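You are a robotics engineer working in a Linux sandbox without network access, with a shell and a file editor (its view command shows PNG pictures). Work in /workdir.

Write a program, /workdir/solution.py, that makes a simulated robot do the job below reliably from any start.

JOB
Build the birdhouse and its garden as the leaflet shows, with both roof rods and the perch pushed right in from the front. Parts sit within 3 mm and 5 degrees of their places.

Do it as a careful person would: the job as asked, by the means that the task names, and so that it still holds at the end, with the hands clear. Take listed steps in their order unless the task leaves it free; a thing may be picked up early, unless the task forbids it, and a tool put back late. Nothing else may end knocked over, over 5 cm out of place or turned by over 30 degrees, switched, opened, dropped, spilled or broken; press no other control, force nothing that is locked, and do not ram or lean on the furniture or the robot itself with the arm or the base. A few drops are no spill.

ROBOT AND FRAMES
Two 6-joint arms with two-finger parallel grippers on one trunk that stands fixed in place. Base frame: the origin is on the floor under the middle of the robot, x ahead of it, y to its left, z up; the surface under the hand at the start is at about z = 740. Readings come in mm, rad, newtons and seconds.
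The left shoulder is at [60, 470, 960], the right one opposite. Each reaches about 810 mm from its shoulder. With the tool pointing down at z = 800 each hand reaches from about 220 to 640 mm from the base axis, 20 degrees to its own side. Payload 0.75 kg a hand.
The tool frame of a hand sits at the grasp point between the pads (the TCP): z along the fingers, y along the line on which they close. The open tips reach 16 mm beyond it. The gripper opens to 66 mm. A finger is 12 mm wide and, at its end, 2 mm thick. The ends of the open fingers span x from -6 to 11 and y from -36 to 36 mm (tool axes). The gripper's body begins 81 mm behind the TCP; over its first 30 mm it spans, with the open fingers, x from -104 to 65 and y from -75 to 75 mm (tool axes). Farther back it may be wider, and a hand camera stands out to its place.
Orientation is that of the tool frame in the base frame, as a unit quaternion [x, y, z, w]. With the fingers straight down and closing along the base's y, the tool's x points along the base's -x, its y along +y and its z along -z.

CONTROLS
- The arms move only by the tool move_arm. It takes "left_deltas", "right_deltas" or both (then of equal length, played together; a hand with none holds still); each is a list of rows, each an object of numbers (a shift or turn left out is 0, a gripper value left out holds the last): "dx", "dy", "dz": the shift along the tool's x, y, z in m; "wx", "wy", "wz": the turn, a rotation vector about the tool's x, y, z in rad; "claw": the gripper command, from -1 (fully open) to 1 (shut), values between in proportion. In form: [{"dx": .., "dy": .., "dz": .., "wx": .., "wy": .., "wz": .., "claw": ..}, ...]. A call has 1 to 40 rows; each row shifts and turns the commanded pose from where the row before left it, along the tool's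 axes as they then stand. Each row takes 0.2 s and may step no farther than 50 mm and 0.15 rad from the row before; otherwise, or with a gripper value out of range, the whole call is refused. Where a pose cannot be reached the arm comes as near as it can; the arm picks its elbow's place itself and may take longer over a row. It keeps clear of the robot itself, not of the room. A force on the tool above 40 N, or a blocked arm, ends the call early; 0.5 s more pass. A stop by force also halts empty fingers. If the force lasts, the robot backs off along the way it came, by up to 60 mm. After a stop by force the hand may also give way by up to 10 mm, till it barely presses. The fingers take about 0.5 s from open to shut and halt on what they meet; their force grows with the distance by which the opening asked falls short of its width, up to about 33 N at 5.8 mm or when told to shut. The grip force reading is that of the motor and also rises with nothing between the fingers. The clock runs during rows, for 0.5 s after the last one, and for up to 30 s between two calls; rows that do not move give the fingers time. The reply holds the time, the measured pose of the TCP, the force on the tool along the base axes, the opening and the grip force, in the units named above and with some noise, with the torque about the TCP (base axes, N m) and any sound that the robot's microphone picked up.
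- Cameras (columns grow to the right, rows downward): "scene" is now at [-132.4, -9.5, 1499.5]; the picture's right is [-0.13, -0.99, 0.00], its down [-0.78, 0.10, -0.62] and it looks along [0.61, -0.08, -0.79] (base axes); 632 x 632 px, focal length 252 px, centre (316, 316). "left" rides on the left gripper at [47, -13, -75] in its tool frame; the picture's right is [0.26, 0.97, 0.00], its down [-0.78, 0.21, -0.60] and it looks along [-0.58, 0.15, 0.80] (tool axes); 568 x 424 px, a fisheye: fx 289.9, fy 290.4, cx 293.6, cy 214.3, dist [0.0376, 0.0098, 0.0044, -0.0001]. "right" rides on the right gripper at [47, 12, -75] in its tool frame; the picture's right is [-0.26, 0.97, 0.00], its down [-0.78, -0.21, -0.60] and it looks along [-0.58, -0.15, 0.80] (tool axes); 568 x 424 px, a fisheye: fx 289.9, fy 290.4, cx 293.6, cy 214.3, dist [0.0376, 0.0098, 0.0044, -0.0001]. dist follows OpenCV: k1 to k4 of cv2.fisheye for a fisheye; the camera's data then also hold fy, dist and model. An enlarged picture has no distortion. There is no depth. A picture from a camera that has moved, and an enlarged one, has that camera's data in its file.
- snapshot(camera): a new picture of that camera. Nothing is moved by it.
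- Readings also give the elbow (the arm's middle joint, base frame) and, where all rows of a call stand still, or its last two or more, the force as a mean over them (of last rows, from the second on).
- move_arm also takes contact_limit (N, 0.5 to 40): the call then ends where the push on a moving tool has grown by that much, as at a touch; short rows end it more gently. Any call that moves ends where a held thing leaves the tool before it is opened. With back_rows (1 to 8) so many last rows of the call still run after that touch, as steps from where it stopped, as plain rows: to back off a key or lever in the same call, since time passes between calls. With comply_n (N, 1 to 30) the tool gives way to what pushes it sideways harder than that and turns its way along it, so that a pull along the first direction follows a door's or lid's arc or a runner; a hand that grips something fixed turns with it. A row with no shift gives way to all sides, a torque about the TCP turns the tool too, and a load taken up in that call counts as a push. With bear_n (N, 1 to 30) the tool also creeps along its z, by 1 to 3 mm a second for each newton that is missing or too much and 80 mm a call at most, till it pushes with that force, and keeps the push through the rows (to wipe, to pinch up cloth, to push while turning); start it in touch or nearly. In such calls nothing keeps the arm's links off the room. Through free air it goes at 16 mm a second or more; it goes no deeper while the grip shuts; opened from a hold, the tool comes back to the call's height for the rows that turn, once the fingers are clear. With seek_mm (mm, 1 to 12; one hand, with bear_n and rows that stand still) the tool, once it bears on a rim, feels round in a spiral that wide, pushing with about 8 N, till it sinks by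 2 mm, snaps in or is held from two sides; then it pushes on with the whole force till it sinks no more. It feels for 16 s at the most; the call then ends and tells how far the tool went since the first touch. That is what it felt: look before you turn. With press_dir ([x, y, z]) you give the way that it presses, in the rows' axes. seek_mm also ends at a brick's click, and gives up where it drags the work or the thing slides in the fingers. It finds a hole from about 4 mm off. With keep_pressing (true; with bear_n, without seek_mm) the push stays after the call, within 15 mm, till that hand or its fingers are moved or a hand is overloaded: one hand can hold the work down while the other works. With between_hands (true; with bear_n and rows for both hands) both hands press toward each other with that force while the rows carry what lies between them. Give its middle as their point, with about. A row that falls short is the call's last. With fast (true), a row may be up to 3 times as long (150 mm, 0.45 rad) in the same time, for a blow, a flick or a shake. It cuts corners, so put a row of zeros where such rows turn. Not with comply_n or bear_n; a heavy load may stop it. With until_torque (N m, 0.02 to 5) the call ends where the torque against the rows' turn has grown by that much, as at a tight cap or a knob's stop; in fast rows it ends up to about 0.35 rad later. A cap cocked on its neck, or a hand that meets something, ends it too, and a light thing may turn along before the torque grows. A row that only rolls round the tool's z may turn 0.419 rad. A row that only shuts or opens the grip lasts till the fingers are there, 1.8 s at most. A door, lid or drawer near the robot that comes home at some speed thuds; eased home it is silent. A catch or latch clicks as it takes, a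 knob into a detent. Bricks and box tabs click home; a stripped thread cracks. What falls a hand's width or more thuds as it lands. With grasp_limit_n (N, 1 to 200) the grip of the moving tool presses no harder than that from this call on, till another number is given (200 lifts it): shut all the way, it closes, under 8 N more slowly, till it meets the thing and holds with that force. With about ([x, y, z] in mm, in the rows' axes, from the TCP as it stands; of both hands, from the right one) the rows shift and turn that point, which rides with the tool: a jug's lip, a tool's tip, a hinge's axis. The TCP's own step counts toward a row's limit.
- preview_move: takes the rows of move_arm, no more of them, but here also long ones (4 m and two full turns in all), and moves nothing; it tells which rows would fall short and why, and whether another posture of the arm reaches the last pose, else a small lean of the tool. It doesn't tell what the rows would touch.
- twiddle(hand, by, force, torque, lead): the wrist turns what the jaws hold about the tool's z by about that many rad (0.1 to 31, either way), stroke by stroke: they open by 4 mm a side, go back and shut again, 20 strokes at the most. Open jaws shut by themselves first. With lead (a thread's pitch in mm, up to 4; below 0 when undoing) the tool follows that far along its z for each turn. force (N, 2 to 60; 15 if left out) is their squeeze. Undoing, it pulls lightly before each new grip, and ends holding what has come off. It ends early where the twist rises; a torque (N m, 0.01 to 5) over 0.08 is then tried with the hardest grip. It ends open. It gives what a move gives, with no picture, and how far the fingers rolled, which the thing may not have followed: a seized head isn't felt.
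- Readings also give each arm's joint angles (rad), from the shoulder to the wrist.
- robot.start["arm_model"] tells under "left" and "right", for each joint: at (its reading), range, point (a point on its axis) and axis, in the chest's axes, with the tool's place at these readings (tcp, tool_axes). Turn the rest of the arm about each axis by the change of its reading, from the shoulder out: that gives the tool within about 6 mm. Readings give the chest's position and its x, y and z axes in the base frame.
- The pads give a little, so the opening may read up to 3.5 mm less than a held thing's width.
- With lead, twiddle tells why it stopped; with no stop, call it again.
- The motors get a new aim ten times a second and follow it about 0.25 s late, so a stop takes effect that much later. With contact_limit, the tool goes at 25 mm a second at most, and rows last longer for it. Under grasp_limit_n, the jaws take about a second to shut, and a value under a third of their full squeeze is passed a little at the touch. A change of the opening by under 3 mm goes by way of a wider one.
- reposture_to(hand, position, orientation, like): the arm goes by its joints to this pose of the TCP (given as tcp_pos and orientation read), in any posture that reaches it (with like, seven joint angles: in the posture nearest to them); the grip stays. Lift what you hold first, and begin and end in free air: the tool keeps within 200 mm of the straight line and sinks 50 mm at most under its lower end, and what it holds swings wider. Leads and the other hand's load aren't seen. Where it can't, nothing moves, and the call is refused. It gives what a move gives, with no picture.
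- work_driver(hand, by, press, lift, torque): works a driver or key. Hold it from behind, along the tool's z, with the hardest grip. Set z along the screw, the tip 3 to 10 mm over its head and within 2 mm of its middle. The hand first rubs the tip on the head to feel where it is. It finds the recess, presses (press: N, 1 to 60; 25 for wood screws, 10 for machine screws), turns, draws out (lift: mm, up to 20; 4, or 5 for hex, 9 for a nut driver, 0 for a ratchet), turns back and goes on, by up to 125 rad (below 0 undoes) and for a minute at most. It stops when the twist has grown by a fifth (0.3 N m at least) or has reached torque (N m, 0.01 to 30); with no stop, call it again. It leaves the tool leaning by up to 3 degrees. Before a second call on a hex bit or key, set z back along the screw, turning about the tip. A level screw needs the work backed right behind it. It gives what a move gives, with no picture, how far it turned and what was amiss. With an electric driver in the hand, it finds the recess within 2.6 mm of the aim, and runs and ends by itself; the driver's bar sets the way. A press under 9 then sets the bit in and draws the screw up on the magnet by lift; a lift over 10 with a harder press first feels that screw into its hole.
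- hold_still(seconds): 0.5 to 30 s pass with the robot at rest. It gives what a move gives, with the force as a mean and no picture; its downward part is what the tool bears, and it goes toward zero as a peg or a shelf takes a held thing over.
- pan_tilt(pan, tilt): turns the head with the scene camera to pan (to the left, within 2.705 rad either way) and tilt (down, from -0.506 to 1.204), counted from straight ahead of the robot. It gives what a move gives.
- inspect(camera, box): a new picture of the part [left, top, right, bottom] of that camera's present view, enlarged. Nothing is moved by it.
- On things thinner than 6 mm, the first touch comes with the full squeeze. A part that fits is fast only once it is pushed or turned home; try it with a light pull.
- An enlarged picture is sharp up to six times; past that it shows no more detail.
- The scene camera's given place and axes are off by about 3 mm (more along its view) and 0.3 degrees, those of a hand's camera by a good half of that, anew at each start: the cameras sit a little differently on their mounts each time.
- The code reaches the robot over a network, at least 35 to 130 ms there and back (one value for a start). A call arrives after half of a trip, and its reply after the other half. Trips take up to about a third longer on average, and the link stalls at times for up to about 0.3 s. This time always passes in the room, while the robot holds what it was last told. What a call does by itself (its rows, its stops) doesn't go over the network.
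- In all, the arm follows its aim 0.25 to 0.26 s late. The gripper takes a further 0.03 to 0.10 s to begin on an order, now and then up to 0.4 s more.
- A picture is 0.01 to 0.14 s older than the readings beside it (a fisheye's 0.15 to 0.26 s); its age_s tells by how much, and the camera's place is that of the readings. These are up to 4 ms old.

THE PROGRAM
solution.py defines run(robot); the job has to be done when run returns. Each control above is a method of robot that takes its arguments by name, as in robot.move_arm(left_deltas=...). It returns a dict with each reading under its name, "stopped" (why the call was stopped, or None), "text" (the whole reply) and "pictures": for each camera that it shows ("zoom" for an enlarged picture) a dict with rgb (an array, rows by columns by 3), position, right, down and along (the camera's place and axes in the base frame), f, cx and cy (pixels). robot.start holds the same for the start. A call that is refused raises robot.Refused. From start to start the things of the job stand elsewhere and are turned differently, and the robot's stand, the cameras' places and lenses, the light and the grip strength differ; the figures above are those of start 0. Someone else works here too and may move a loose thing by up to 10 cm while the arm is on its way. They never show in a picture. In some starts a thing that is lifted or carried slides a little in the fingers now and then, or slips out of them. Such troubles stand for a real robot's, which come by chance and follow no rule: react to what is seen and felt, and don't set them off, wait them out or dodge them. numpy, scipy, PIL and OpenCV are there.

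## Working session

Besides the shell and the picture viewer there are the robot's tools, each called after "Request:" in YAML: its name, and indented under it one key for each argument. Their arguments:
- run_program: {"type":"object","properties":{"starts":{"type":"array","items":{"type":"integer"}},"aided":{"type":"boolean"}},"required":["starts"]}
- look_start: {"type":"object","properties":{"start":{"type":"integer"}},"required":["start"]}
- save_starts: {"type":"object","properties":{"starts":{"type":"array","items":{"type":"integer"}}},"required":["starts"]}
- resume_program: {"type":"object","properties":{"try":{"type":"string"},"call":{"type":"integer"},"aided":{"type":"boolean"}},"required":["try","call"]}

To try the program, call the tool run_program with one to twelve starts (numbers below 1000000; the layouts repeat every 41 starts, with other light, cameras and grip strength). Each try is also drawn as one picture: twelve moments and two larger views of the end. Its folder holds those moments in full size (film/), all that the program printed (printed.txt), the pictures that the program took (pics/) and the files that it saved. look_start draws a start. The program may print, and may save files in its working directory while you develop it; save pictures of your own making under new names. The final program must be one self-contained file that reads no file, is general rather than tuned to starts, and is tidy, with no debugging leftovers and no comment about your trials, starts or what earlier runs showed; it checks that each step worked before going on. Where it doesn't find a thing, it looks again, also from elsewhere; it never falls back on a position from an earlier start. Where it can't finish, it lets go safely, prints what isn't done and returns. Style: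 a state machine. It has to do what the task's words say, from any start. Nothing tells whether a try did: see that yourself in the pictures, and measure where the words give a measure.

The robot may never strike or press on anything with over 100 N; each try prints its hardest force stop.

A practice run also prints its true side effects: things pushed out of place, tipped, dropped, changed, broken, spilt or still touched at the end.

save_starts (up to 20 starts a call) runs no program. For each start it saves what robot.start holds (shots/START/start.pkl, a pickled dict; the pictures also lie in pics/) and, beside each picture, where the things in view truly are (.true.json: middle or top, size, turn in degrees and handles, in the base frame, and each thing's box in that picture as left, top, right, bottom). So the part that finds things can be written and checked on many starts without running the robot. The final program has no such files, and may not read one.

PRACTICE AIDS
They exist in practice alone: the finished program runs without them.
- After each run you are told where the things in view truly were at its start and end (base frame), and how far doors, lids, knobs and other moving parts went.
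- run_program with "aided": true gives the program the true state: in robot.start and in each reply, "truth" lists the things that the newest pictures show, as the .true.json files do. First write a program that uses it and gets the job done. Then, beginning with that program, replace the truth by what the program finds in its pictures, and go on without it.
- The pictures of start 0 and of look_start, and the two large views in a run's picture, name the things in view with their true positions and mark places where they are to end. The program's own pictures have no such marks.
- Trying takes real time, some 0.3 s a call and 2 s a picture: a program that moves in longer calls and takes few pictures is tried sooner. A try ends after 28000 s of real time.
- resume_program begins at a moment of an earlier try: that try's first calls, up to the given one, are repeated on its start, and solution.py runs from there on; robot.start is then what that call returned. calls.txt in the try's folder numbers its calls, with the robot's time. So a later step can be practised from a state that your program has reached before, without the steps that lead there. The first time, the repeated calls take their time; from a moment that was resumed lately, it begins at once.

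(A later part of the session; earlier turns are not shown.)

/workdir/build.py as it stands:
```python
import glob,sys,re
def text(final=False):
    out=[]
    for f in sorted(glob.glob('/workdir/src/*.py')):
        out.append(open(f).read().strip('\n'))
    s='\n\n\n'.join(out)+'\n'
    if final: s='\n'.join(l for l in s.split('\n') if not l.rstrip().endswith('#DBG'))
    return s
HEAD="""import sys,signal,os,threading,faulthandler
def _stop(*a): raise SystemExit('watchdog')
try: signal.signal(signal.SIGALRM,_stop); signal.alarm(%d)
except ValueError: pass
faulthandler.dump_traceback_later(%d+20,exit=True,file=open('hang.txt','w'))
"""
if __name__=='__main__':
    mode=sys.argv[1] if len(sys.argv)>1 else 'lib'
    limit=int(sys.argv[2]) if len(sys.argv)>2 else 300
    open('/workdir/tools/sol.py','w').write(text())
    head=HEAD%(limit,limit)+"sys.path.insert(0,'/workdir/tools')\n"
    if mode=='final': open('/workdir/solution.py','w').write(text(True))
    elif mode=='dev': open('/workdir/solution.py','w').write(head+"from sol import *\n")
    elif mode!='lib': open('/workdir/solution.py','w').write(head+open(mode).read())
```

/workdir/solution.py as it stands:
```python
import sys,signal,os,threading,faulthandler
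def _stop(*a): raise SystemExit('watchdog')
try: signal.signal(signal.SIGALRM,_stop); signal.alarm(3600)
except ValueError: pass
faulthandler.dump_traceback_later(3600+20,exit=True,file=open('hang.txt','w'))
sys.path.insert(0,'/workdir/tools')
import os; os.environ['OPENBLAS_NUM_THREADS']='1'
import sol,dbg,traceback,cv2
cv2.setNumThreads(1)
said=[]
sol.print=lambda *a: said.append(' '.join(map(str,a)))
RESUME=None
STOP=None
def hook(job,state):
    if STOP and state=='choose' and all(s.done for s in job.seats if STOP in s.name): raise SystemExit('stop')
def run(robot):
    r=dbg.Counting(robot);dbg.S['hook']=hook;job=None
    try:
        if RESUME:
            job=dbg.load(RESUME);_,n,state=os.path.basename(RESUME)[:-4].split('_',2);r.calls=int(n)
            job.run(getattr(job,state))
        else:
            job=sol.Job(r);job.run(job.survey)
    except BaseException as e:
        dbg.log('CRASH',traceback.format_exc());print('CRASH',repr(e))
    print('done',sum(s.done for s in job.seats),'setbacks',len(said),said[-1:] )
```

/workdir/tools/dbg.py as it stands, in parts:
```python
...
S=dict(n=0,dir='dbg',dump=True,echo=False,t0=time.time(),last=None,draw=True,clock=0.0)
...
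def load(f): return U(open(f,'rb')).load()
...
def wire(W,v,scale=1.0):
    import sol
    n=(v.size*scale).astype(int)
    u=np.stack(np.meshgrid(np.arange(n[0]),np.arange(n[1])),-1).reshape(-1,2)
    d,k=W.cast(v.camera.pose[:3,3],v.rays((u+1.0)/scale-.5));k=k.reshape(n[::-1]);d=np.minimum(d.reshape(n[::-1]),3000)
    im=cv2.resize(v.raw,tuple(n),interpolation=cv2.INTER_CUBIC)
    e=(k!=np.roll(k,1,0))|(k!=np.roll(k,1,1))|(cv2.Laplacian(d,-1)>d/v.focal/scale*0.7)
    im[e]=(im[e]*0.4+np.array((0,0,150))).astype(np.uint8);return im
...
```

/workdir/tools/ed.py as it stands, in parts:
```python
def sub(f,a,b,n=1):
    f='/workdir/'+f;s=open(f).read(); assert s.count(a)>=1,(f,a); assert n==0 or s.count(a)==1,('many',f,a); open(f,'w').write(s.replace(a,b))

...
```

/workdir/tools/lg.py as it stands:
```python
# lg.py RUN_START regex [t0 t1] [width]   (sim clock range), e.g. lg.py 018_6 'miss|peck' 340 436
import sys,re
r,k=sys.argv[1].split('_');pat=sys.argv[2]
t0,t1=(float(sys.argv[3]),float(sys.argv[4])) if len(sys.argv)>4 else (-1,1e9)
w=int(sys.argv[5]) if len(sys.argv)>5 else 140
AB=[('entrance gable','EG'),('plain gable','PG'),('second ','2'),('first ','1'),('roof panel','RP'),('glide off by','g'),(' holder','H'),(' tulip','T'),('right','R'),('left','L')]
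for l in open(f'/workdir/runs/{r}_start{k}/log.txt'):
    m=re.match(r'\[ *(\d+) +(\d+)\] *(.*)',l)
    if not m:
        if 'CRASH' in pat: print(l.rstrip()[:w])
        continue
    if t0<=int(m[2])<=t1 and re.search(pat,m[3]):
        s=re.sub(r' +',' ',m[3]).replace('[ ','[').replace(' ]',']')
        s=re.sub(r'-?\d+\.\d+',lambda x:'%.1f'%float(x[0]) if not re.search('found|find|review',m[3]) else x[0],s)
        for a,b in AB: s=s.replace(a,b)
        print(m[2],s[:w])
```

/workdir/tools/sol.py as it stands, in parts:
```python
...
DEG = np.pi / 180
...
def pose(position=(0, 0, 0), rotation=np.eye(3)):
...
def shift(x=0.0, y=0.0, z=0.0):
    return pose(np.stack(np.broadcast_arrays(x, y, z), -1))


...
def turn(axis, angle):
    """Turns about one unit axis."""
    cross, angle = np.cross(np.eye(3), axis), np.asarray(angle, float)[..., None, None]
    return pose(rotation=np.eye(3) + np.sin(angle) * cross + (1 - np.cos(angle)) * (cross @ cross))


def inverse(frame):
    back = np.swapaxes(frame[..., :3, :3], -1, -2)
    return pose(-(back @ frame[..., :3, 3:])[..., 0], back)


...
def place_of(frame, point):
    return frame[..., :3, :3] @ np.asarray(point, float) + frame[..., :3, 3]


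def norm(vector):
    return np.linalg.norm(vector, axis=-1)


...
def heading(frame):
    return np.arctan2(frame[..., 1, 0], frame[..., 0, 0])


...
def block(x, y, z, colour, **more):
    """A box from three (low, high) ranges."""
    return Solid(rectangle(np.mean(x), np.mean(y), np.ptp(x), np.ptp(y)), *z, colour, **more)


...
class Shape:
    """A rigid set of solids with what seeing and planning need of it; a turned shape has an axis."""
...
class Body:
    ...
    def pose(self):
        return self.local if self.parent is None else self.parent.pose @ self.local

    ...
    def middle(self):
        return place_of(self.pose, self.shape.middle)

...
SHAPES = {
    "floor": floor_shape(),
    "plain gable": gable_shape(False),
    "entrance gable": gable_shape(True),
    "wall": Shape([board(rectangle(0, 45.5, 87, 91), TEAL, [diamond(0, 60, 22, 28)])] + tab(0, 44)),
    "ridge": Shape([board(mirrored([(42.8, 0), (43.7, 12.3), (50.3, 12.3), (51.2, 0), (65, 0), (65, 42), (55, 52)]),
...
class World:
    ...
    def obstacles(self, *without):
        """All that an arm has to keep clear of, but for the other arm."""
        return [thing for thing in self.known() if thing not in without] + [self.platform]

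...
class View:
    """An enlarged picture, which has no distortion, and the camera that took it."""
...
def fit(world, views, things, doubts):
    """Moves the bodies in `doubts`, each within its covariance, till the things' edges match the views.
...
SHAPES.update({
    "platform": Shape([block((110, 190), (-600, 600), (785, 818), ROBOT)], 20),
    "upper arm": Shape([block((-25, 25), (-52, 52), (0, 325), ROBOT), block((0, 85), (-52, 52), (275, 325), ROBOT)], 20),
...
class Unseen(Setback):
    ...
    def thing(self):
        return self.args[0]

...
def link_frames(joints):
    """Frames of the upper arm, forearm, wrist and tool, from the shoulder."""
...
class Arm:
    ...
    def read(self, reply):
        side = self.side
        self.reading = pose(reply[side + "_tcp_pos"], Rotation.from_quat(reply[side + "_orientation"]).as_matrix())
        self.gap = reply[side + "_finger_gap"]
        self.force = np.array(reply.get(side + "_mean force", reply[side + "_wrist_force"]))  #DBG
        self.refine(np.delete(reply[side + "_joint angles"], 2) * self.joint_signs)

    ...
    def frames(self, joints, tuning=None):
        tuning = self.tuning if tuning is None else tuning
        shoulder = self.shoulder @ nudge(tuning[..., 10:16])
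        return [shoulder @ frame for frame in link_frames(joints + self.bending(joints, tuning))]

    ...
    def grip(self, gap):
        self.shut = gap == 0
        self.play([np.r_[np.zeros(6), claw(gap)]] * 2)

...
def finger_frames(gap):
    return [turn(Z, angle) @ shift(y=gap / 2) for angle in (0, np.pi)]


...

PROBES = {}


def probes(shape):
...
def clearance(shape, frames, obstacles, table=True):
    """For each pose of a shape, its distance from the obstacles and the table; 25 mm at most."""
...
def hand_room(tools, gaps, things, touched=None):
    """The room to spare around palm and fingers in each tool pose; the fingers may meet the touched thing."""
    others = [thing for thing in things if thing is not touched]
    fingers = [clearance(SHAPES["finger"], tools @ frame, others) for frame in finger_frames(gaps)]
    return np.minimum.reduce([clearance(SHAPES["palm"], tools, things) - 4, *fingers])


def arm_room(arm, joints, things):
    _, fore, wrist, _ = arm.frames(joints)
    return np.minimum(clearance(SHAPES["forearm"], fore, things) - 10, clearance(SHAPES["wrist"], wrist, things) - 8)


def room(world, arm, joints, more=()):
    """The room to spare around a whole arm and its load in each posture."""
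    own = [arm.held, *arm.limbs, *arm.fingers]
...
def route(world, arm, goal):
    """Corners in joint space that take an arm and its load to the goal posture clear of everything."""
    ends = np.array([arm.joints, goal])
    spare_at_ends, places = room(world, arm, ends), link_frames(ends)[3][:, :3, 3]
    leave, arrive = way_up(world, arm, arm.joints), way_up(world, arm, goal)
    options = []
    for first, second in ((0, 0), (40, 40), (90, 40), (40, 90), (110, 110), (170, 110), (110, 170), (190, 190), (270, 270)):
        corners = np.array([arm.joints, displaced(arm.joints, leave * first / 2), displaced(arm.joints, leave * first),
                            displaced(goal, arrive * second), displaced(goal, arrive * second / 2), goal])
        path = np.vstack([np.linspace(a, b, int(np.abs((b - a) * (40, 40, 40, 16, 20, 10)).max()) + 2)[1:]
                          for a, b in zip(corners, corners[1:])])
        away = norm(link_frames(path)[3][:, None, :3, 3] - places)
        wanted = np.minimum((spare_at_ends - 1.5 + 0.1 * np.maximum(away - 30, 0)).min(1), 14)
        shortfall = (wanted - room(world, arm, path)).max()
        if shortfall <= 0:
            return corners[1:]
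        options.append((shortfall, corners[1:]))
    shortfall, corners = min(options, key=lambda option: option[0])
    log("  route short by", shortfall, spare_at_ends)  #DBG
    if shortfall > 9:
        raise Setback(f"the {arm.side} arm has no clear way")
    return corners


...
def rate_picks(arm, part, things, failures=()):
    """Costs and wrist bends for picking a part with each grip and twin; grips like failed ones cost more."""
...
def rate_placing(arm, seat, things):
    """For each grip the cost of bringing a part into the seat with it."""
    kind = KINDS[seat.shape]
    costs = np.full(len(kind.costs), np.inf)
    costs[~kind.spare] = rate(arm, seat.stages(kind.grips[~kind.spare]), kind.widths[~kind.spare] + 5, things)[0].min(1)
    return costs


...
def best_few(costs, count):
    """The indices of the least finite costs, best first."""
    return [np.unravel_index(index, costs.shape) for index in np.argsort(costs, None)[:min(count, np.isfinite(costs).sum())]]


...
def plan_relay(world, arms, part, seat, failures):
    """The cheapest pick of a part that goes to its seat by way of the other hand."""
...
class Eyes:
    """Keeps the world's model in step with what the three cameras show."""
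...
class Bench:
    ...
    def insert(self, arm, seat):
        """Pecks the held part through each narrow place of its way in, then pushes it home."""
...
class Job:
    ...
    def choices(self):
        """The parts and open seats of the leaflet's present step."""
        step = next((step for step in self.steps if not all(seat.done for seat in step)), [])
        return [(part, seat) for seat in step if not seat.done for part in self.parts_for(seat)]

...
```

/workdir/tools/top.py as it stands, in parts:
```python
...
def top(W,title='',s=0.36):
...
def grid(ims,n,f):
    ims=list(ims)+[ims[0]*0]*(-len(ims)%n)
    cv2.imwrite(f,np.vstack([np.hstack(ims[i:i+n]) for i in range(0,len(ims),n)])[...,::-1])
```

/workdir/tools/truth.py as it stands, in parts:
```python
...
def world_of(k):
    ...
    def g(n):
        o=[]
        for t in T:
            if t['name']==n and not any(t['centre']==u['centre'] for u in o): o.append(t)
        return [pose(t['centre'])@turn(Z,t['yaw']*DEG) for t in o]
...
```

```bash
cd /workdir && python3 tools/lg.py 019_0 'STATE|SETBACK|plan|surprise|gripped|miss|peck|found|fit|glide' 460 600 130 | grep -v '^[0-9]* g ' | head -70; cat > /tmp/a.py <<'E'
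import sys; sys.path.insert(0,'tools')
from sol import *
import dbg,glob,re
j=dbg.load(glob.glob('runs/019_start0/dbg/job_364_*')[0]);a=j.arms[1]
print(a.joints,a.hand.pose.round(2),[l.pose[:3,3].round() for l in a.limbs])
E
python3 /tmp/a.py
```

```text
469 fit 81 0.1s 2rod 100/84% rod rest 261/89% 1rod 140/84% | moved 
469 surprise [-0.2 0.2 0.2]
474 gripped 2rod 12.6 [0.9 0.0 0.2]
478 STATE bring call 346
490 STATE place call 348
490 fit 82 1.0s 2rod 284/16% floor 533/85% PG 49/87% EG 386/91% 2wall 68/97% 1wall 3/53% ridge 98/80% 1RP 157/92% 2RP 411/90% | moved 
490 fit 83 1.4s 2rod 214/88% floor 535/88% PG 51/84% EG 410/91% 2wall 83/96% 1wall 3/52% ridge 98/80% 1RP 155/92% 2RP 411/91% | moved 
490 miss R rod [152.9 53.4 21.3] [-1.4 -144.1 -0.8 -21.3 0.2 -0.1] pad [-0.3 -14.5 6.9]
502 fit 84 1.0s 2rod 309/78% floor 547/90% PG 43/86% EG 469/89% 2wall 70/95% 1wall 60/97% ridge 169/81% 1RP 262/86% 2RP 401/84% | move
502 miss R rod [152.9 3.3 0.5] [-1.7 -152.9 8.9 0.2 0.7 -0.4] pad [-0.2 -14.5 6.9]
507 SETBACK place the R arm was stopped: stopped in row 1 (R hand): the arm was blocked (hand on the robot's body); the commanded pose
507 STATE recover call 364
508 STATE bring call 366
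508 STATE pass_on call 366
508 plan 2rod -> R rod L cost 9.8 pad [1. 50. -2.] z [0.0 -0.2 1.0] xz -0.0 flip 1
519 fit 85 0.1s 2rod 316/84% | moved 2rod 2.4mm 0.8d (1.2s)
519 surprise [0.6 1.6 -1.6]
525 gripped 2rod 4.6 [0.4 -0.4 -0.1]
534 STATE bring call 380
534 STATE pass_on call 380
534 plan 2rod -> R rod R cost 3.1 pad [2. -10. 2.] z [0.6 0.5 -0.6] xz -0.5 flip 1
543 fit 86 0.1s 2rod 245/89% | moved R hand 1.1mm 0.1d (0.9s)
543 surprise [-0.4 1.1 -0.7]
549 gripped 2rod 12.7 [-0.5 1.0 0.6]
560 STATE bring call 394
566 STATE place call 395
566 fit 87 0.7s 2rod 256/75% floor 608/87% PG 47/87% EG 356/91% 2wall 88/95% 1wall 6/100% ridge 90/79% 1RP 156/94% 2RP 338/89% | moved
566 miss R rod [147.3 2.1 0.4] [-1.4 -147.3 8.3 -0.1 0.4 -0.4] pad [-1.4 -9.4 1.9]
572 fit 88 0.9s 2rod 250/77% floor 493/89% PG 59/89% EG 383/92% 2wall 81/92% 1wall 8/100% ridge 142/75% 1RP 162/92% 2RP 363/96% | move
572 miss R rod [116.4 1.7 0.3] [-0.9 -116.4 -0.4 -0.2 0.1 0.2] pad [-1.4 -9.3 1.9]
578 peck 113 1 [109.3 1.2 0.2]
578 fit 89 1.2s 2rod 245/77% floor 446/79% PG 55/83% EG 420/88% 2wall 83/86% 1wall 15/90% ridge 184/63% 1RP 171/91% 2RP 340/94% | move
578 miss R rod [109.8 1.0 0.4] [0.3 -109.8 -1.0 0.1 0.2 0.4] pad [-1.2 -9.2 1.5]
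582 fit 90 0.9s 2rod 161/89% floor 134/93% PG 65/87% EG 313/85% 2wall 38/94% 1wall 12/100% ridge 244/87% 1RP 252/93% 2RP 395/96% | mov
582 miss R rod [21.6 1.4 0.4] [-0.5 -21.6 0.4 0.4 -0.1 0.1] pad [-1.4 -9.4 2.1]
588 peck 19 1 [14.7 1.0 0.3]
588 fit 91 0.8s 2rod 156/91% floor 117/85% PG 52/85% EG 305/78% 2wall 32/94% 1wall 16/88% ridge 239/90% 1RP 251/92% 2RP 380/96% | move
588 miss R rod [16.8 0.6 0.4] [0.1 -16.8 -0.4 0.2 -0.1 0.3] pad [-1.4 -9.4 2.0]
592 fit 92 0.7s 2rod 122/89% floor 90/89% PG 65/84% EG 153/85% 2wall 10/94% ridge 238/90% 1RP 199/93% 2RP 376/95% | moved 2wall 0.3mm 
592 miss R rod [-0.6 0.3 0.2] [0.2 0.6 -0.1 0.2 -0.2 0.2] pad [-1.3 -9.2 1.6]
597 STATE check call 427
597 fit 93 0.8s 2rod 186/93% floor 112/93% PG 62/80% EG 312/83% 2wall 9/100% 1wall 13/100% ridge 249/89% 1RP 272/94% 2RP 386/95% | mov
597 miss R rod [-0.4 0.5 0.1] [0.2 0.4 -0.5 0.1 -0.2 -0.1] pad [37.8 34.6 -105.0]
597 STATE choose call 430
597 STATE pick call 431
597 plan 1rod -> L rod R cost 0.4 pad [1. -10. 3.] z [-0.1 0.9 -0.5] xz -0.8 flip 1
[ 1.86  0.47  2.09 -1.49  1.28  0.19] [[  0.46   0.08   0.89 134.77]
 [ -0.56  -0.75   0.35 -65.71]
 [  0.69  -0.65  -0.3  887.43]
 [  0.     0.     0.     1.  ]] [array([  58., -478.,  960.]), array([   4., -294., 1199.]), array([ -42., -136.,  947.]), array([135., -66., 887.])]
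```

```bash
cd /workdir && cat tools/truth.py tools/top.py | head -80; V=1 timeout 300 python3 exp/p1.py 3 2>&1 | cut -c1-200 | head -30
```

```text
from sol import *
import json,pickle
def world_of(k):
    class R: start=pickle.load(open(f'/workdir/shots/{k}/start.pkl','rb'))
    T=[]
    for c in ('scene','left','right'): T+=json.load(open(f'/workdir/shots/{k}/pics/000_{c}.true.json'))['things']
    def g(n):
        o=[]
        for t in T:
            if t['name']==n and not any(t['centre']==u['centre'] for u in o): o.append(t)
        return [pose(t['centre'])@turn(Z,t['yaw']*DEG) for t in o]
    W=World()
    def put(n,L,off,z=None):
        if L:
            W[n].local=L[0]@off
            if z: W[n].local[2,3]=z
    put('floor',g('birdhouse floor'),shift(z=9));put('wall holder',g('plain gable'),shift(y=-81),740);put('roof holder',g('ridge board'),shift(y=-54),740)
    put('garden holder',sorted(g('picket fence'),key=lambda f:f[1,3]),shift(y=75),740)
    put('rod rest',sorted(g('roof rod'),key=lambda f:f[0,3]),shift(45,-4),740)
    put('perch',g('perch'),shift(y=12));t=g('wooden tulip');put('pink tulip',t,shift(z=-19));put('yellow tulip',t[1:],shift(z=-19))
    E=Eyes(R,W);E.find_table(View(R.start['pictures']['scene'],E.scene))
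    W.far_edge=W.near_edge+408;W['leaflet'].local=shift(W.far_edge,0,740)
    if not W['yellow tulip'].known: W['yellow tulip'].local=shift(W.near_edge+60,200,748)
    L,A=Arm(R,'left'),Arm(R,'right');L.other=A;A.other=L
    W.links+=L.limbs+L.fingers+A.limbs+A.fingers
    return W,L,A
from sol import *
COL={LAWN:(110,190,100),OAK:(190,150,100),BIRCH:(215,195,142),TEAL:(66,190,195),RED:(185,65,66),WHITE:(150,150,150),YELLOW:(230,200,40),BLUE:(61,115,207),PINK:(245,120,192),LEAF:(58,150,84),BURNT:(95,69,53),PRINT:(200,200,200),ROBOT:(40,40,40)}
def top(W,title='',s=0.36):
    im=np.full((int(700*s),int(1100*s),3),255,np.uint8)
    def px(p): return np.round(np.c_[(600-p[:,1])*s,(850-p[:,0])*s]*8).astype(np.int32)
    for sg in (1,-1):
        for r in (560,): cv2.circle(im,tuple(px(np.array([[60,470*sg]]))[0]),int(r*s*8),(220,220,255),1,cv2.LINE_AA,3)
    for x in (W.near_edge,): cv2.line(im,*map(tuple,px(np.array([[x,600],[x,-500]]))),(0,0,0),1,cv2.LINE_AA,3)
    for t in sorted(W.known(),key=lambda t:t.middle[2]):
        for so in sorted(t.shape.solids,key=lambda so:so.levels[1]):
            p=np.vstack(next(so.rings()));cv2.fillConvexPoly(im,cv2.convexHull(px(carry(t.pose,p))),COL[so.face],cv2.LINE_AA,3)
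    f=W['floor']
    if f.known: cv2.line(im,*map(tuple,px(carry(f.pose,[(-70,-95,0),(70,-95,0)]))),(0,0,0),2,cv2.LINE_AA,3)
    cv2.putText(im,str(title),(3,14),0,0.45,(0,0,0),1);cv2.rectangle(im,(0,0),im.shape[1::-1],(0,0,0));return im
def grid(ims,n,f):
    ims=list(ims)+[ims[0]*0]*(-len(ims)%n)
    cv2.imwrite(f,np.vstack([np.hstack(ims[i:i+n]) for i in range(0,len(ims),n)])[...,::-1])
[   1    0] table 325 733 -24
3 (552,-62,-90):[   5    0] site [432. -22.] -90.00 score 22.49 now [69.32] [1.2 0.3 2.6 4.8 0.7 4.5 1.2 0.6 0.  2.  0.7 2.  0.1 0.3]
yellow tulip -> garden holder left cost 0.0 pad [ 0.  0. 37.] z [ 0.25  0.08 -0.97] xz 0.3 flip 1
[   5    0]   glide off by [ 0. -0.  0.] [-0.4  0.3 -0.2] 22
[   5    0]   glide off by [ 0. -0.  0.] [-0.4  0.3 -0.2] 22
[   5    0]   glide off by [-0.  0.  0.] [-0.4  0.3 -0.2] 22
[   5    0]   glide off by [0. 0. 0.] [-0.4  0.3 -0.2] 28
[   8    0] site [432. -22.] -90.00 score 20.69 now [73.06] [1.2 0.3 2.6 4.8 0.7 4.5 1.2 0.6 0.  2.  0.7 2.  0.1 0.5]
pink tulip -> garden holder left cost 0.4 pad [ 0.  0. 37.] z [ 0.57 -0.42 -0.71] xz 0.7 flip 1
[   8    0]   glide off by [0. 0. 0.] [-0.4  0.3 -0.2] 22
[   8    0]   glide off by [ 0.  0. -0.] [-0.4  0.3 -0.2] 22
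[   8    0]   glide off by [0. 0. 0.] [-0.4  0.3 -0.2] 22
[   8    0]   glide off by [-0.  0.  0.] [-0.4  0.3 -0.2] 28
[  11    0] site [432. -22.] -90.00 score 18.09 now [72.71] [1.2 0.3 2.6 4.8 0.7 4.5 1.2 0.6 0.  2.  0.7 2.  0.1 0.5]
 DRAGr6(432,-22,-90)floor -> 6 right cost 0.5 pad [  48. -101.    0.] z [ 0. -0. -1.] xz -0.0 flip 1
plain gable -> back gable left cost 1.2 pad [  0.   0. 115.] z [ 0.7   0.07 -0.71] xz 0.7 flip 1
[  11    0]   glide off by [ 0. -0.  0.] [-0.4  0.3 -0.2] 6
[  11    0]   glide off by [ 0.  0. -0.] [-0.4  0.3 -0.2] 6
[  11    0]   glide off by [-0.  0. -0.] [-0.4  0.3 -0.2] 6
[  11    0]   glide off by [0. 0. 0.] [-0.4  0.3 -0.2] 12
[  11    0] DONE back gable
entrance gable -> front gable left cost 0.2 pad [  0.   0. 115.] z [ 0.38  0.04 -0.92] xz 0.4 flip 1
[  11    0]   glide off by [0. 0. 0.] [-0.4  0.3 -0.2] 6.00
[  11    0]   glide off by [ 0.  0. -0.] [-0.4  0.3 -0.2] 6.00
[  12    0]   glide off by [0. 0. 0.] [-0.4  0.3 -0.2] 6.00
[  12    0]   glide off by [ 0. -0.  0.] [-0.4  0.3 -0.2] 12.00
[  12    0] DONE front gable
[  12    0] LEANS back gable False
second wall -> left wall left cost 2.4 pad [22.  0. 83.] z [ 0.5   0.05 -0.87] xz -0.5 flip 1
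[  12    0]   glide off by [0. 0. 0.] [-0.4  0.3 -0.2] 6.00
```

```bash
cd /workdir && cat > exp/p2.py <<'E'
import sys
k=sys.argv[1]
exec(open('exp/p1.py').read())
part,seat=j.choices()[0];arms=j.arms
print(part.name,seat.name)
placing = {arm: rate_placing(arm, seat, W.obstacles(part)) for arm in arms}
kind=KINDS[part.shape]
def gt(g): return '(%d,%d t%d%s)'%(*place_of(g,PAD)[[0,2]].round(),round(np.arctan2(-g[0,2],-g[2,2])/DEG),'+' if g[1,1]>0 else '-')
for a in arms:
    print(a.side,'placing',' '.join(gt(kind.grips[i,0])+'%.1f'%placing[a][i] for (i,) in best_few(placing[a],14)))
    c,f=rate_picks(a,part,W.obstacles())
    print(a.side,'picks',np.isfinite(c).sum(),' '.join(gt(kind.grips[i])+'%.1f'%c[i] for i in best_few(np.where(kind.spare[:,None],c,np.inf),8)+best_few(c,6)))
old=sol.plan_meeting
def pm(g,h,gr,o,t):
    r=old(g,h,gr,o,t);print(gt(h),gt(gr),'%.1f'%r[0],end='; ');return r
sol.plan_meeting=pm
plan_relay(W,arms,part,seat,[])
grid([top(W)],1,'v/a.png')
E
timeout 300 python3 exp/p2.py 3 2>&1 | cut -c1-1500 | grep -v SETB
```

```text
3 (552,-62,-90): GHl0.0 GHl0.4 DRAGr6(432,-22,-90) BGl1.2 FGl0.2 LWl2.4choose: no hand can bring the first wall to its place
 [18s]
first wall right wall
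left placing 
left picks 33 (-34,72 t-22-)1.4 (-34,72 t-30+)1.5 (-34,72 t-22+)1.7 (-25,60 t0-)4.0 (-25,60 t0-)4.0 (-25,60 t0-)4.0 (-12,82 t-38-)1.1 (0,81 t-45+)1.2 (0,81 t-38-)1.2 (-12,82 t-38+)1.3 (0,81 t-38+)1.4 (-34,72 t-22-)1.4
right placing (22,83 t-30+)0.0 (12,82 t-23+)0.2 (22,83 t-23-)0.3 (22,83 t-23+)0.4 (12,82 t-15-)0.5 (0,81 t15-)0.7 (12,82 t-15+)0.7 (22,83 t-15-)0.7 (22,83 t-30-)1.1 (0,81 t7+)1.3 (22,83 t-15+)1.3 (12,82 t-23-)1.8 (12,82 t7-)1.9 (12,82 t-30+)1.9
right picks 0 
(-34,72 t-22-) (33,40 t75+) 0.5; (-34,72 t-22-) (33,40 t75-) 0.2; (-34,72 t-22-) (34,72 t45+) 0.4; (-34,72 t-22-) (34,72 t45-) 0.2; (-34,72 t-22-) (34,72 t38-) 0.2; (-34,72 t-22-) (34,72 t38+) 0.4; (-34,72 t-22-) (34,72 t52+) 0.4; (-34,72 t-22-) (34,72 t52-) 0.2; (-34,72 t-22-) (33,40 t67+) 0.4; (-34,72 t-22-) (33,40 t67-) 0.2; (-34,72 t-22-) (33,40 t82-) 0.2; (-34,72 t-22-) (33,40 t82+) 0.5; (-34,72 t-30+) (33,40 t75+) 0.2; (-34,72 t-30+) (33,40 t75-) 0.2; (-34,72 t-30+) (34,72 t45+) 0.2; (-34,72 t-30+) (33,40 t67+) 0.2; (-34,72 t-30+) (34,72 t38+) 0.2; (-34,72 t-30+) (33,40 t67-) 0.2; (-34,72 t-30+) (34,72 t52+) 0.2; (-34,72 t-30+) (34,72 t52-) 0.1; (-34,72 t-30+) (33,40 t82-) 0.3; (-34,72 t-30+) (33,40 t82+) 0.3; (-34,72 t-30+) (33,40 t90+) 0.3; (-34,72 t-30+) (33,40 t90-) 0.3; (-34,72 t-22+) (33,40 t75+) 0.2; (-34,72 t-22+) (33,40 t75-) 0.2; (-34,72 t-22+) (34,72 t45+) 0.2; (-34,72 t-22+) (33,40 t67+) 0.2; (-34,72 t-22+) (33,40 t82-) 0.2; (-34,72 t-22+) (33,40 t82+) 0.2; (-34,72 t-22+) (34,72 t52+) 0.2; (-34,72 t-22+) (33,40 t67-) 0.2; (-34,72 t-22+) (33,40 t60-) 0.1; (-34,72 t-22+) (33,40 t60+) 0.2; (-34,72 t-22+) (33,40 t90+) 0.3; (-34,72 t-22+) (33,40 t90-) 0.3; (-25,60 t0-) (33,40 t75+) 0.1; (-25,60 t0-) (33,40 t60+) 0.1; (-25,60 t0-) (33,40 t90+) 0.1; (-25,60 t0-) (33,40 t82+) 0.1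; (-25,60 t0-) (33,40 t67+) 0.1; (-25,60 t0-) (33,40 t75-) 0.4; (-25,60 t0-) (33,40 t82-) 0.5; (-25,60 t0-) (33,40 t90-) 0.5; (-25,60 t0-) (33,40 t97-) 0.4; (-25,60 t0-) (33,40 t67-) 0.4; (-
```

```bash
cd /workdir && cat > tools/events.py <<'E'
# events.py RUN : per start, the odd things
import sys,re,glob,numpy as np
def nums(s): return np.array([float(x) for x in re.findall(r'-?\d+\.?\d*',s)])
for d in sorted(sum((glob.glob(f'/workdir/runs/{r}_start*') for r in sys.argv[1:]),[])):
    out=[];pad=None;first=False;last=''
    for l in open(d+'/log.txt'):
        m=re.match(r'\[ *(\d+) +(\d+)\] *(.*)',l)
        if not m: continue
        t,s=m[2],m[3];e=None
        if s.startswith('plan'):
            pad=nums(s.split('pad')[1])[:3];first=True;c=nums(s.split('cost')[1])[0];what=s[5:].split(' ->')[0]
        elif s.startswith('miss') and first:
            first=False;v=nums(s[s.index('['):])
            if v[2]>3 or np.linalg.norm(v[9:]-pad)>5 and v[1]>3: e='slid(%s %.0fmm %.0fd)'%(what,v[1],v[2])
        elif s.startswith('surprise') and np.linalg.norm(nums(s))>6: e='surp(%s %.0f)'%(what,np.linalg.norm(nums(s)))
        elif s.startswith('peck') and nums(s)[1]==3: e='pecks(%s)'%what
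        elif s.startswith('STATE pass_on'): e='pass(%s)'%what
        elif s.startswith('LEANS') and 'True' in s: e='lean'
        elif s.startswith('SETBACK'): e='!'+s[8:75]
        elif s.startswith('SAYS'): e='says:'+(s[5:60] if 'reach' not in s else 'reach '+s.split(': ')[-1][:30])
        elif s.startswith(('REPOS','CRASH')): e=s[:9]
        elif s.startswith('review') and nums(s)[1]<0.3: e='gone(%s)'%re.sub(r' [\d.]+','',s[14:])
        elif s.startswith('route short') and nums(s)[0]>4: e='route%.0f'%nums(s)[0]
        if e and e!=last: out.append(t+':'+e);last=e
    print(d.split('/')[-1].replace('_start','_'),m[1]+'s',' '.join(out)[:900])
E
python3 tools/events.py 018 019; python3 - <<'E'
import sys; sys.path.insert(0,'/workdir/tools')
from truth import *
for k in range(20):
    W,_,_=world_of(k)
    print(k,W.near_edge,[ (int(W[n].middle[0]-W.near_edge),int(W[n].middle[1])) for n in ('pink tulip','yellow tulip')],end=' | ')
E
```

```text
0 229 [(337, 69), (57, -4)] | 1 235 [(96, -17), (85, 127)] | 2 328 [(337, 202), (33, 132)] | 3 325 [(80, -95), (124, 56)] | 4 277 [(115, 415), (60, 200)] | 5 277 [(25, -14), (66, 78)] | 6 226 [(259, 151), (98, 384)] | 7 325 [(54, 260), (84, 441)] | 8 226 [(353, 18), (86, 249)] | 9 229 [(64, 221), (50, 330)] | 10 277 [(109, 0), (50, 338)] | 11 277 [(47, -35), (202, 355)] | 12 232 [(351, 147), (187, 467)] | 13 235 [(61, 222), (36, 309)] | 14 271 [(51, 152), (186, 462)] | 15 229 [(135, 338), (218, 333)] | 16 226 [(377, 164), (79, 418)] | 17 283 [(52, 93), (164, 467)] | 18 277 [(72, 32), (60, 99)] | 19 229 [(35, 160), (449, 327)] | Traceback (most recent call last):
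  File "/workdir/tools/events.py", line 14, in <module>
    if v[2]>3 or np.linalg.norm(v[9:]-pad)>5 and v[1]>3: e='slid(%s %.0fmm %.0fd)'%(what,v[1],v[2])
                                ~~~~~^~~~
ValueError: operands could not be broadcast together with shapes (0,) (3,) 
```

```bash
cd /workdir && sed -i 's/if v\[2\]>3 or np.linalg.norm(v\[9:\]-pad)>5 and v\[1\]>3/if v[2]>3 or v[1]>6/' tools/events.py; python3 tools/events.py 019; python3 tools/lg.py 019_19 'STATE|SETBACK|plan|surprise|gripped|dragged|found' 60 110 130;  python3 tools/lg.py 019_1 'STATE|plan|gripped|miss|peck' 690 765 130; python3 tools/lg.py 019_0 'STATE|plan|gripped|miss|peck' 700 800 130
```

```text
019_0 1819s 215:slid(entrance gable 5mm 3d) 311:lean 490:slid(second rod 53mm 21d) 499:says:reach the arm would meet the robot's 507:says:stops so far: 1 507:says:stopped in row 1 (right hand): the arm was blocked (han 507:!place the right arm was stopped: stopped in row 1 (right hand): the 508:says:reach the arm would meet the robot's 508:says:stops so far: 1 508:pass(second rod) 515:says:stops so far: 1 534:pass(second rod) 538:says:stops so far: 1 679:pass(perch) 685:says:stops so far: 1 751:!check the perch does not sit right 757:says:stops so far: 1
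019_1 1793s 368:lean 383:slid(plain gable 1mm 4d) 664:pass(perch) 714:says:reach the arm would meet the robot's 736:pecks(perch) 737:says:reach the arm would meet the robot's
019_14 1615s 281:slid(first wall 6mm 4d) 626:pass(perch)
019_19 1716s 86:!arrange the floor is not seen where it should be 92:gone(floor) 255:lean 272:slid(plain gable 0mm 4d) 296:slid(entrance gable 1mm 5d) 693:!seek the yellow tulip is nowhere to be seen
019_6 1495s 166:slid(entrance gable 8mm 4d) 232:lean 251:slid(entrance gable 0mm 4d) 556:pass(perch)
019_9 1266s 531:!pick the fingers are held up short of the perch 538:gone(rod rest) 538:gone(perch) 587:!check the perch is not seen where it should be 611:!pick the perch is not seen where it should be 620:!choose no hand can bring the perch to its place
72 STATE choose call 39
72 STATE arrange call 41
72 plan floor -> 8 R cost 0.5 pad [48. -101. 0.] z [-0. -0. -1.] xz -0.0 flip 1
86 SETBACK arrange the floor is not seen where it should be
86 STATE recover call 46
92 STATE choose call 47
92 found floor [408.49 -4.92 749.] -104.15 0.87
92 STATE arrange call 50
92 plan floor -> 3 R cost 0.0 pad [70. 25. 0.] z [0. -0. -1.] xz 0.0 flip 1
107 surprise [-0.7 -0.3 1.2]
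700 STATE bring call 494
707 STATE place call 495
707 miss perch [33.9 2.3 1.6] [1.0 -33.9 2.5 -1.5 0.1 0.3] pad [-0.2 -30.9 2.6]
712 peck 16 1 [14.7 0.6 0.3]
712 miss perch [14.4 0.7 0.7] [0.4 -14.4 0.2 0.4 -0.2 -0.5] pad [-0.2 -30.9 2.5]
717 miss perch [18.8 2.3 0.6] [2.2 -18.8 0.4 -0.3 -0.2 -0.5] pad [-0.2 -30.7 2.4]
723 peck 16 2 [16.0 3.3 0.6]
723 miss perch [15.6 3.0 0.6] [1.0 -15.6 -2.7 -0.2 0.1 -0.6] pad [-0.2 -30.8 2.3]
729 miss perch [15.9 0.8 0.3] [-0.7 -15.9 -0.3 -0.1 0.1 0.3] pad [-0.2 -30.8 2.3]
736 peck 16 3 [15.5 3.6 0.5]
736 miss perch [15.6 3.8 0.5] [-1.6 -15.6 -3.5 0.0 0.4 -0.5] pad [-0.2 -30.7 2.4]
742 miss perch [15.7 0.9 0.2] [-0.7 -15.7 -0.5 -0.1 0.1 0.2] pad [-0.2 -30.8 2.4]
748 peck 16 4 [15.3 3.2 0.6]
748 miss perch [15.5 3.1 0.6] [0.6 -15.5 -3.1 0.1 0.1 -0.6] pad [-0.2 -30.8 2.4]
754 miss perch [15.8 1.8 0.3] [-1.0 -15.8 -1.5 -0.0 0.2 0.3] pad [-0.2 -30.7 2.2]
760 peck 16 5 [13.0 0.5 0.5]
760 miss perch [12.7 0.3 1.1] [0.2 -12.7 -0.2 1.1 0.2 -0.3] pad [-0.2 -30.8 2.4]
763 miss perch [4.8 0.5 2.3] [-0.0 -4.8 -0.2 2.1 0.2 -0.8] pad [-0.2 -30.5 1.9]
709 STATE bring call 501
716 STATE place call 502
716 miss perch [33.7 2.0 0.3] [1.3 -33.7 1.4 0.1 -0.1 -0.3] pad [1.1 -31.9 4.5]
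724 peck 16 1 [14.4 0.9 0.1]
724 miss perch [14.8 0.7 0.7] [0.6 -14.8 -0.6 0.7 -0. 0.0] pad [1.1 -31.9 4.6]
727 miss perch [19.0 1.6 0.2] [0.4 -19.0 -1.5 0.1 -0.0 0.2] pad [1.1 -31.9 4.5]
734 peck 16 2 [14.2 0.6 0.0]
734 miss perch [14.3 0.4 0.1] [0.4 -14.3 -0.1 0.0 -0.1 0.1] pad [1.1 -31.9 4.3]
737 miss perch [4.2 0.6 1.1] [0.4 -4.2 0.3 1. -0.2 0.4] pad [1.1 -31.7 4.5]
740 miss perch [3.5 0.7 1.6] [0.4 -3.5 0.1 1.6 -0.1 0.3] pad [1.1 -31.6 4.5]
742 miss perch [2.8 0.7 1.4] [0.2 -2.8 0.2 1.3 -0.1 -0.5] pad [1.1 -31.4 4.5]
745 miss perch [1.1 0.9 1.2] [0.1 -1.1 1.0 -0.8 -0.3 -0.9] pad [1.1 -31.4 4.7]
751 STATE check call 542
751 miss perch [4.5 0.5 3.1] [-0.1 -4.5 -0.5 2.7 -0.3 -1.5] pad [3.1 29.0 -35.0]
751 STATE recover call 545
762 STATE choose call 547
762 STATE pick call 548
762 plan perch -> perch R cost 0.4 pad [-0. -32. 5.] z [0.5 0.1 -0.8] xz -0.5 flip 1
782 gripped perch 11.9 [0.8 -0.3 0.2]
782 STATE place call 557
782 miss perch [4.2 0.5 3.] [-0.4 -4.2 -0.3 2.7 -0.4 -1.3] pad [0.1 -32.2 4.5]
785 miss perch [-1.0 1.3 1.4] [-0.8 1.0 0.6 1.4 0.1 0.1] pad [0.2 -32.2 4.4]
791 STATE check call 567
791 miss perch [0.4 0.4 2.5] [-0.2 -0.4 -0.3 2.5 0.1 -0.6] pad [4.0 24.9 -34.8]
791 STATE choose call 570
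791 STATE pick call 571
791 plan pinkT -> pinkT L cost 0.1 pad [0. 0. 37.] z [0.4 -0.3 -0.9] xz -0.5 flip 1
```

```bash
cd /workdir && cat > /tmp/a.py <<'E'
import sys; sys.path.insert(0,'tools')
from sol import *
import sol,dbg,glob,re
for f in ('385','394'):
    j=dbg.load(glob.glob(f'runs/019_start9/dbg/job_{f}_*')[0]);p=j.plan;W=j.world
    share = np.linspace(0, 1, 25)[:, None, None]
    a, b, c, d = np.moveaxis(SHAPES["finger"].quads, 1, 0)
    low, high = a + share * (b - a), d + share * (c - d)
    dense=(low + share[:, None] * (high - low)).reshape(-1, 3)
    t=np.concatenate([p.part.pose@p.grip@shift(z=[-25,-15,-10,-5,0]),p.arm.hand.pose[None]])
    PROBES.clear()
    print(hand_room(t,p.opening,W.obstacles(),p.part))
    PROBES[SHAPES['finger']]=dense
    print(hand_room(t,p.opening,W.obstacles(),p.part))
E
python3 /tmp/a.py
```

```text
[11.82  4.32  2.73  1.73  1.1  21.  ]
[10.78  3.69  2.02  0.49 -0.63 21.  ]
[10.89  3.98  2.42  0.77  1.07  4.54]
[ 9.88  3.61  1.97  0.32 -0.67  3.69]
```

```bash
cd /workdir && cat > /tmp/a.py <<'E'
import sys; sys.path.insert(0,'tools')
from sol import *
import sol,dbg,glob,re
dbg.S.update(dump=False,dir='/tmp/dbg',echo=True)
ims=[]
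for n in (94,107):
    W,views,things,doubts=dbg.load('runs/019_start9/dbg/%03d.pkl'%n)
    fit(W,views,things,doubts)
    ims.append(np.hstack([cv2.resize(dbg.wire(W,v),(568,568)) for v in views]))
cv2.imwrite('v/a.png',np.vstack(ims)[...,::-1])
j=dbg.load(glob.glob(f'runs/019_start9/dbg/job_394_*')[0]);p=j.plan;W=j.world
print((inverse(W['rod rest'].pose)@p.part.pose@p.grip).round(2),W['rod rest'].pose[:3,3],heading(W['rod rest'].pose)/DEG)
E
python3 /tmp/a.py
```

```text
[   1    0]   fit 1 0.1s perch 91/94% rod rest 124/89% | moved perch 1.4mm 1.0d (0.8s)
[   2    0]   fit 2 0.1s perch 145/78% rod rest 175/81% | moved perch 1.6mm 2.9d (1.1s)
[[-0.84 -0.23  0.49 61.31]
 [-0.2   0.97  0.11 25.29]
 [-0.5  -0.   -0.87 30.88]
 [ 0.    0.    0.    1.  ]] [ 324.08 -143.48  740.  ] 4.590869764250639
```

View /workdir/v/a.png

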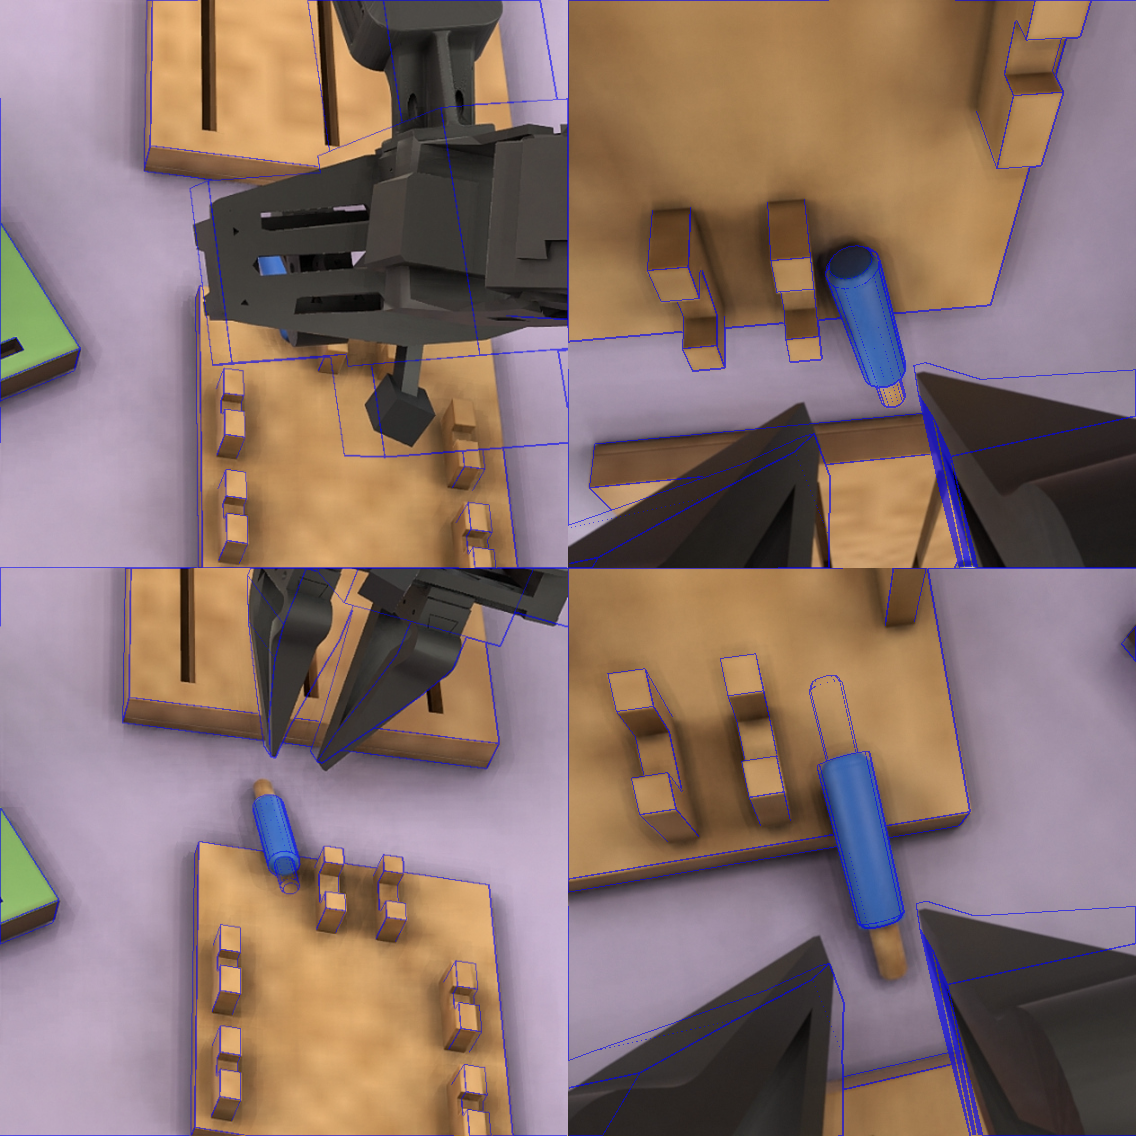

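```bash
cd /workdir && cat tools/ed.py && cp -r src src_019 && cat > /tmp/e.py <<'E'
import sys; sys.path.insert(0,'tools')
from ed import *
sub('e_arm','''    return [turn(Z, angle) @ shift(y=gap / 2) for angle in (0, np.pi)]''',
'''    """The two fingers' places in the tool's frame; the second is a mirror image."""
    return [np.diag([1, side, 1, 1]) @ shift(y=gap / 2) for side in (1, -1)]''')
sub('e_arm','''    "platform": Shape([block((110, 190), (-600, 600), (785, 818), ROBOT)], 20),''',
'''    "platform": Shape([block((-220, 190), (-600, 600), (770, 818), ROBOT), block((-220, -115), (-60, 60), (818, 1300), ROBOT),
                       block((-15, 135), (395, 545), (818, 900), ROBOT), block((-15, 135), (-545, -395), (818, 900), ROBOT)], 20),''')
sub('f_plan','''PROBES = {}

''','''def side_points(shape):
    """A grid of points on each side face of a shape."""
    share = np.linspace(0, 1, 7)[:, None, None]
    a, b, c, d = np.moveaxis(shape.quads, 1, 0)
    low, high = a + share * (b - a), d + share * (c - d)
    return np.unique((low + share[:, None] * (high - low)).reshape(-1, 3).round(1), axis=0)


PROBES = {SHAPES["finger"]: side_points(SHAPES["finger"])}

''')
sub('f_plan','''def arm_room(arm, joints, things):
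    _, fore, wrist, _ = arm.frames(joints)
    return np.minimum(clearance(SHAPES["forearm"], fore, things) - 10, clearance(SHAPES["wrist"], wrist, things) - 8)
''','''def arm_room(arm, joints, things):
    """The room to spare around forearm and wrist, and what the robot, going by its readings, keeps to its body."""
    _, fore, wrist, _ = arm.frames(joints)
    own = [thing for thing in things if thing.name == "platform"]
    return np.minimum.reduce([clearance(SHAPES["forearm"], fore, things) - 10, clearance(SHAPES["wrist"], wrist, things) - 8,
                              clearance(SHAPES["palm"], arm.shoulder @ link_frames(joints)[3], own, False) - 7])
''')
E
python3 /tmp/e.py; python3 build.py; cat > /tmp/a.py <<'E'
import sys; sys.path.insert(0,'tools')
from truth import *
import dbg
W,L,A=world_of(0);E=Eyes(L.robot,W)
v=View(L.robot.start['pictures']['scene'],E.scene)
cv2.imwrite('v/a.png',dbg.wire(W,v,1.6)[400:,:,::-1])
E
python3 /tmp/a.py
```

```text
def sub(f,a,b,n=1):
    f='/workdir/'+f;s=open(f).read(); assert s.count(a)>=1,(f,a); assert n==0 or s.count(a)==1,('many',f,a); open(f,'w').write(s.replace(a,b))

def cut(f,a,b,new):
    f='/workdir/'+f;s=open(f).read();i=s.index(a);j=s.index(b,i) if b else len(s);open(f,'w').write(s[:i]+new+s[j:])Traceback (most recent call last):
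  File "/tmp/e.py", line 3, in <module>
    sub('e_arm','''    return [turn(Z, angle) @ shift(y=gap / 2) for angle in (0, np.pi)]''',
    ~~~^^^^^^^^^^^^^^^^^^^^^^^^^^^^^^^^^^^^^^^^^^^^^^^^^^^^^^^^^^^^^^^^^^^^^^^^^^^^^^^^^^^^^^
    '''    """The two fingers' places in the tool's frame; the second is a mirror image."""
    ^^^^^^^^^^^^^^^^^^^^^^^^^^^^^^^^^^^^^^^^^^^^^^^^^^^^^^^^^^^^^^^^^^^^^^^^^^^^^^^^^^^^^^^
        return [np.diag([1, side, 1, 1]) @ shift(y=gap / 2) for side in (1, -1)]''')
        ^^^^^^^^^^^^^^^^^^^^^^^^^^^^^^^^^^^^^^^^^^^^^^^^^^^^^^^^^^^^^^^^^^^^^^^^^^^^
  File "/workdir/tools/ed.py", line 2, in sub
    f='/workdir/'+f;s=open(f).read(); assert s.count(a)>=1,(f,a); assert n==0 or s.count(a)==1,('many',f,a); open(f,'w').write(s.replace(a,b))
                      ~~~~^^^
FileNotFoundError: [Errno 2] No such file or directory: '/workdir/e_arm'
```

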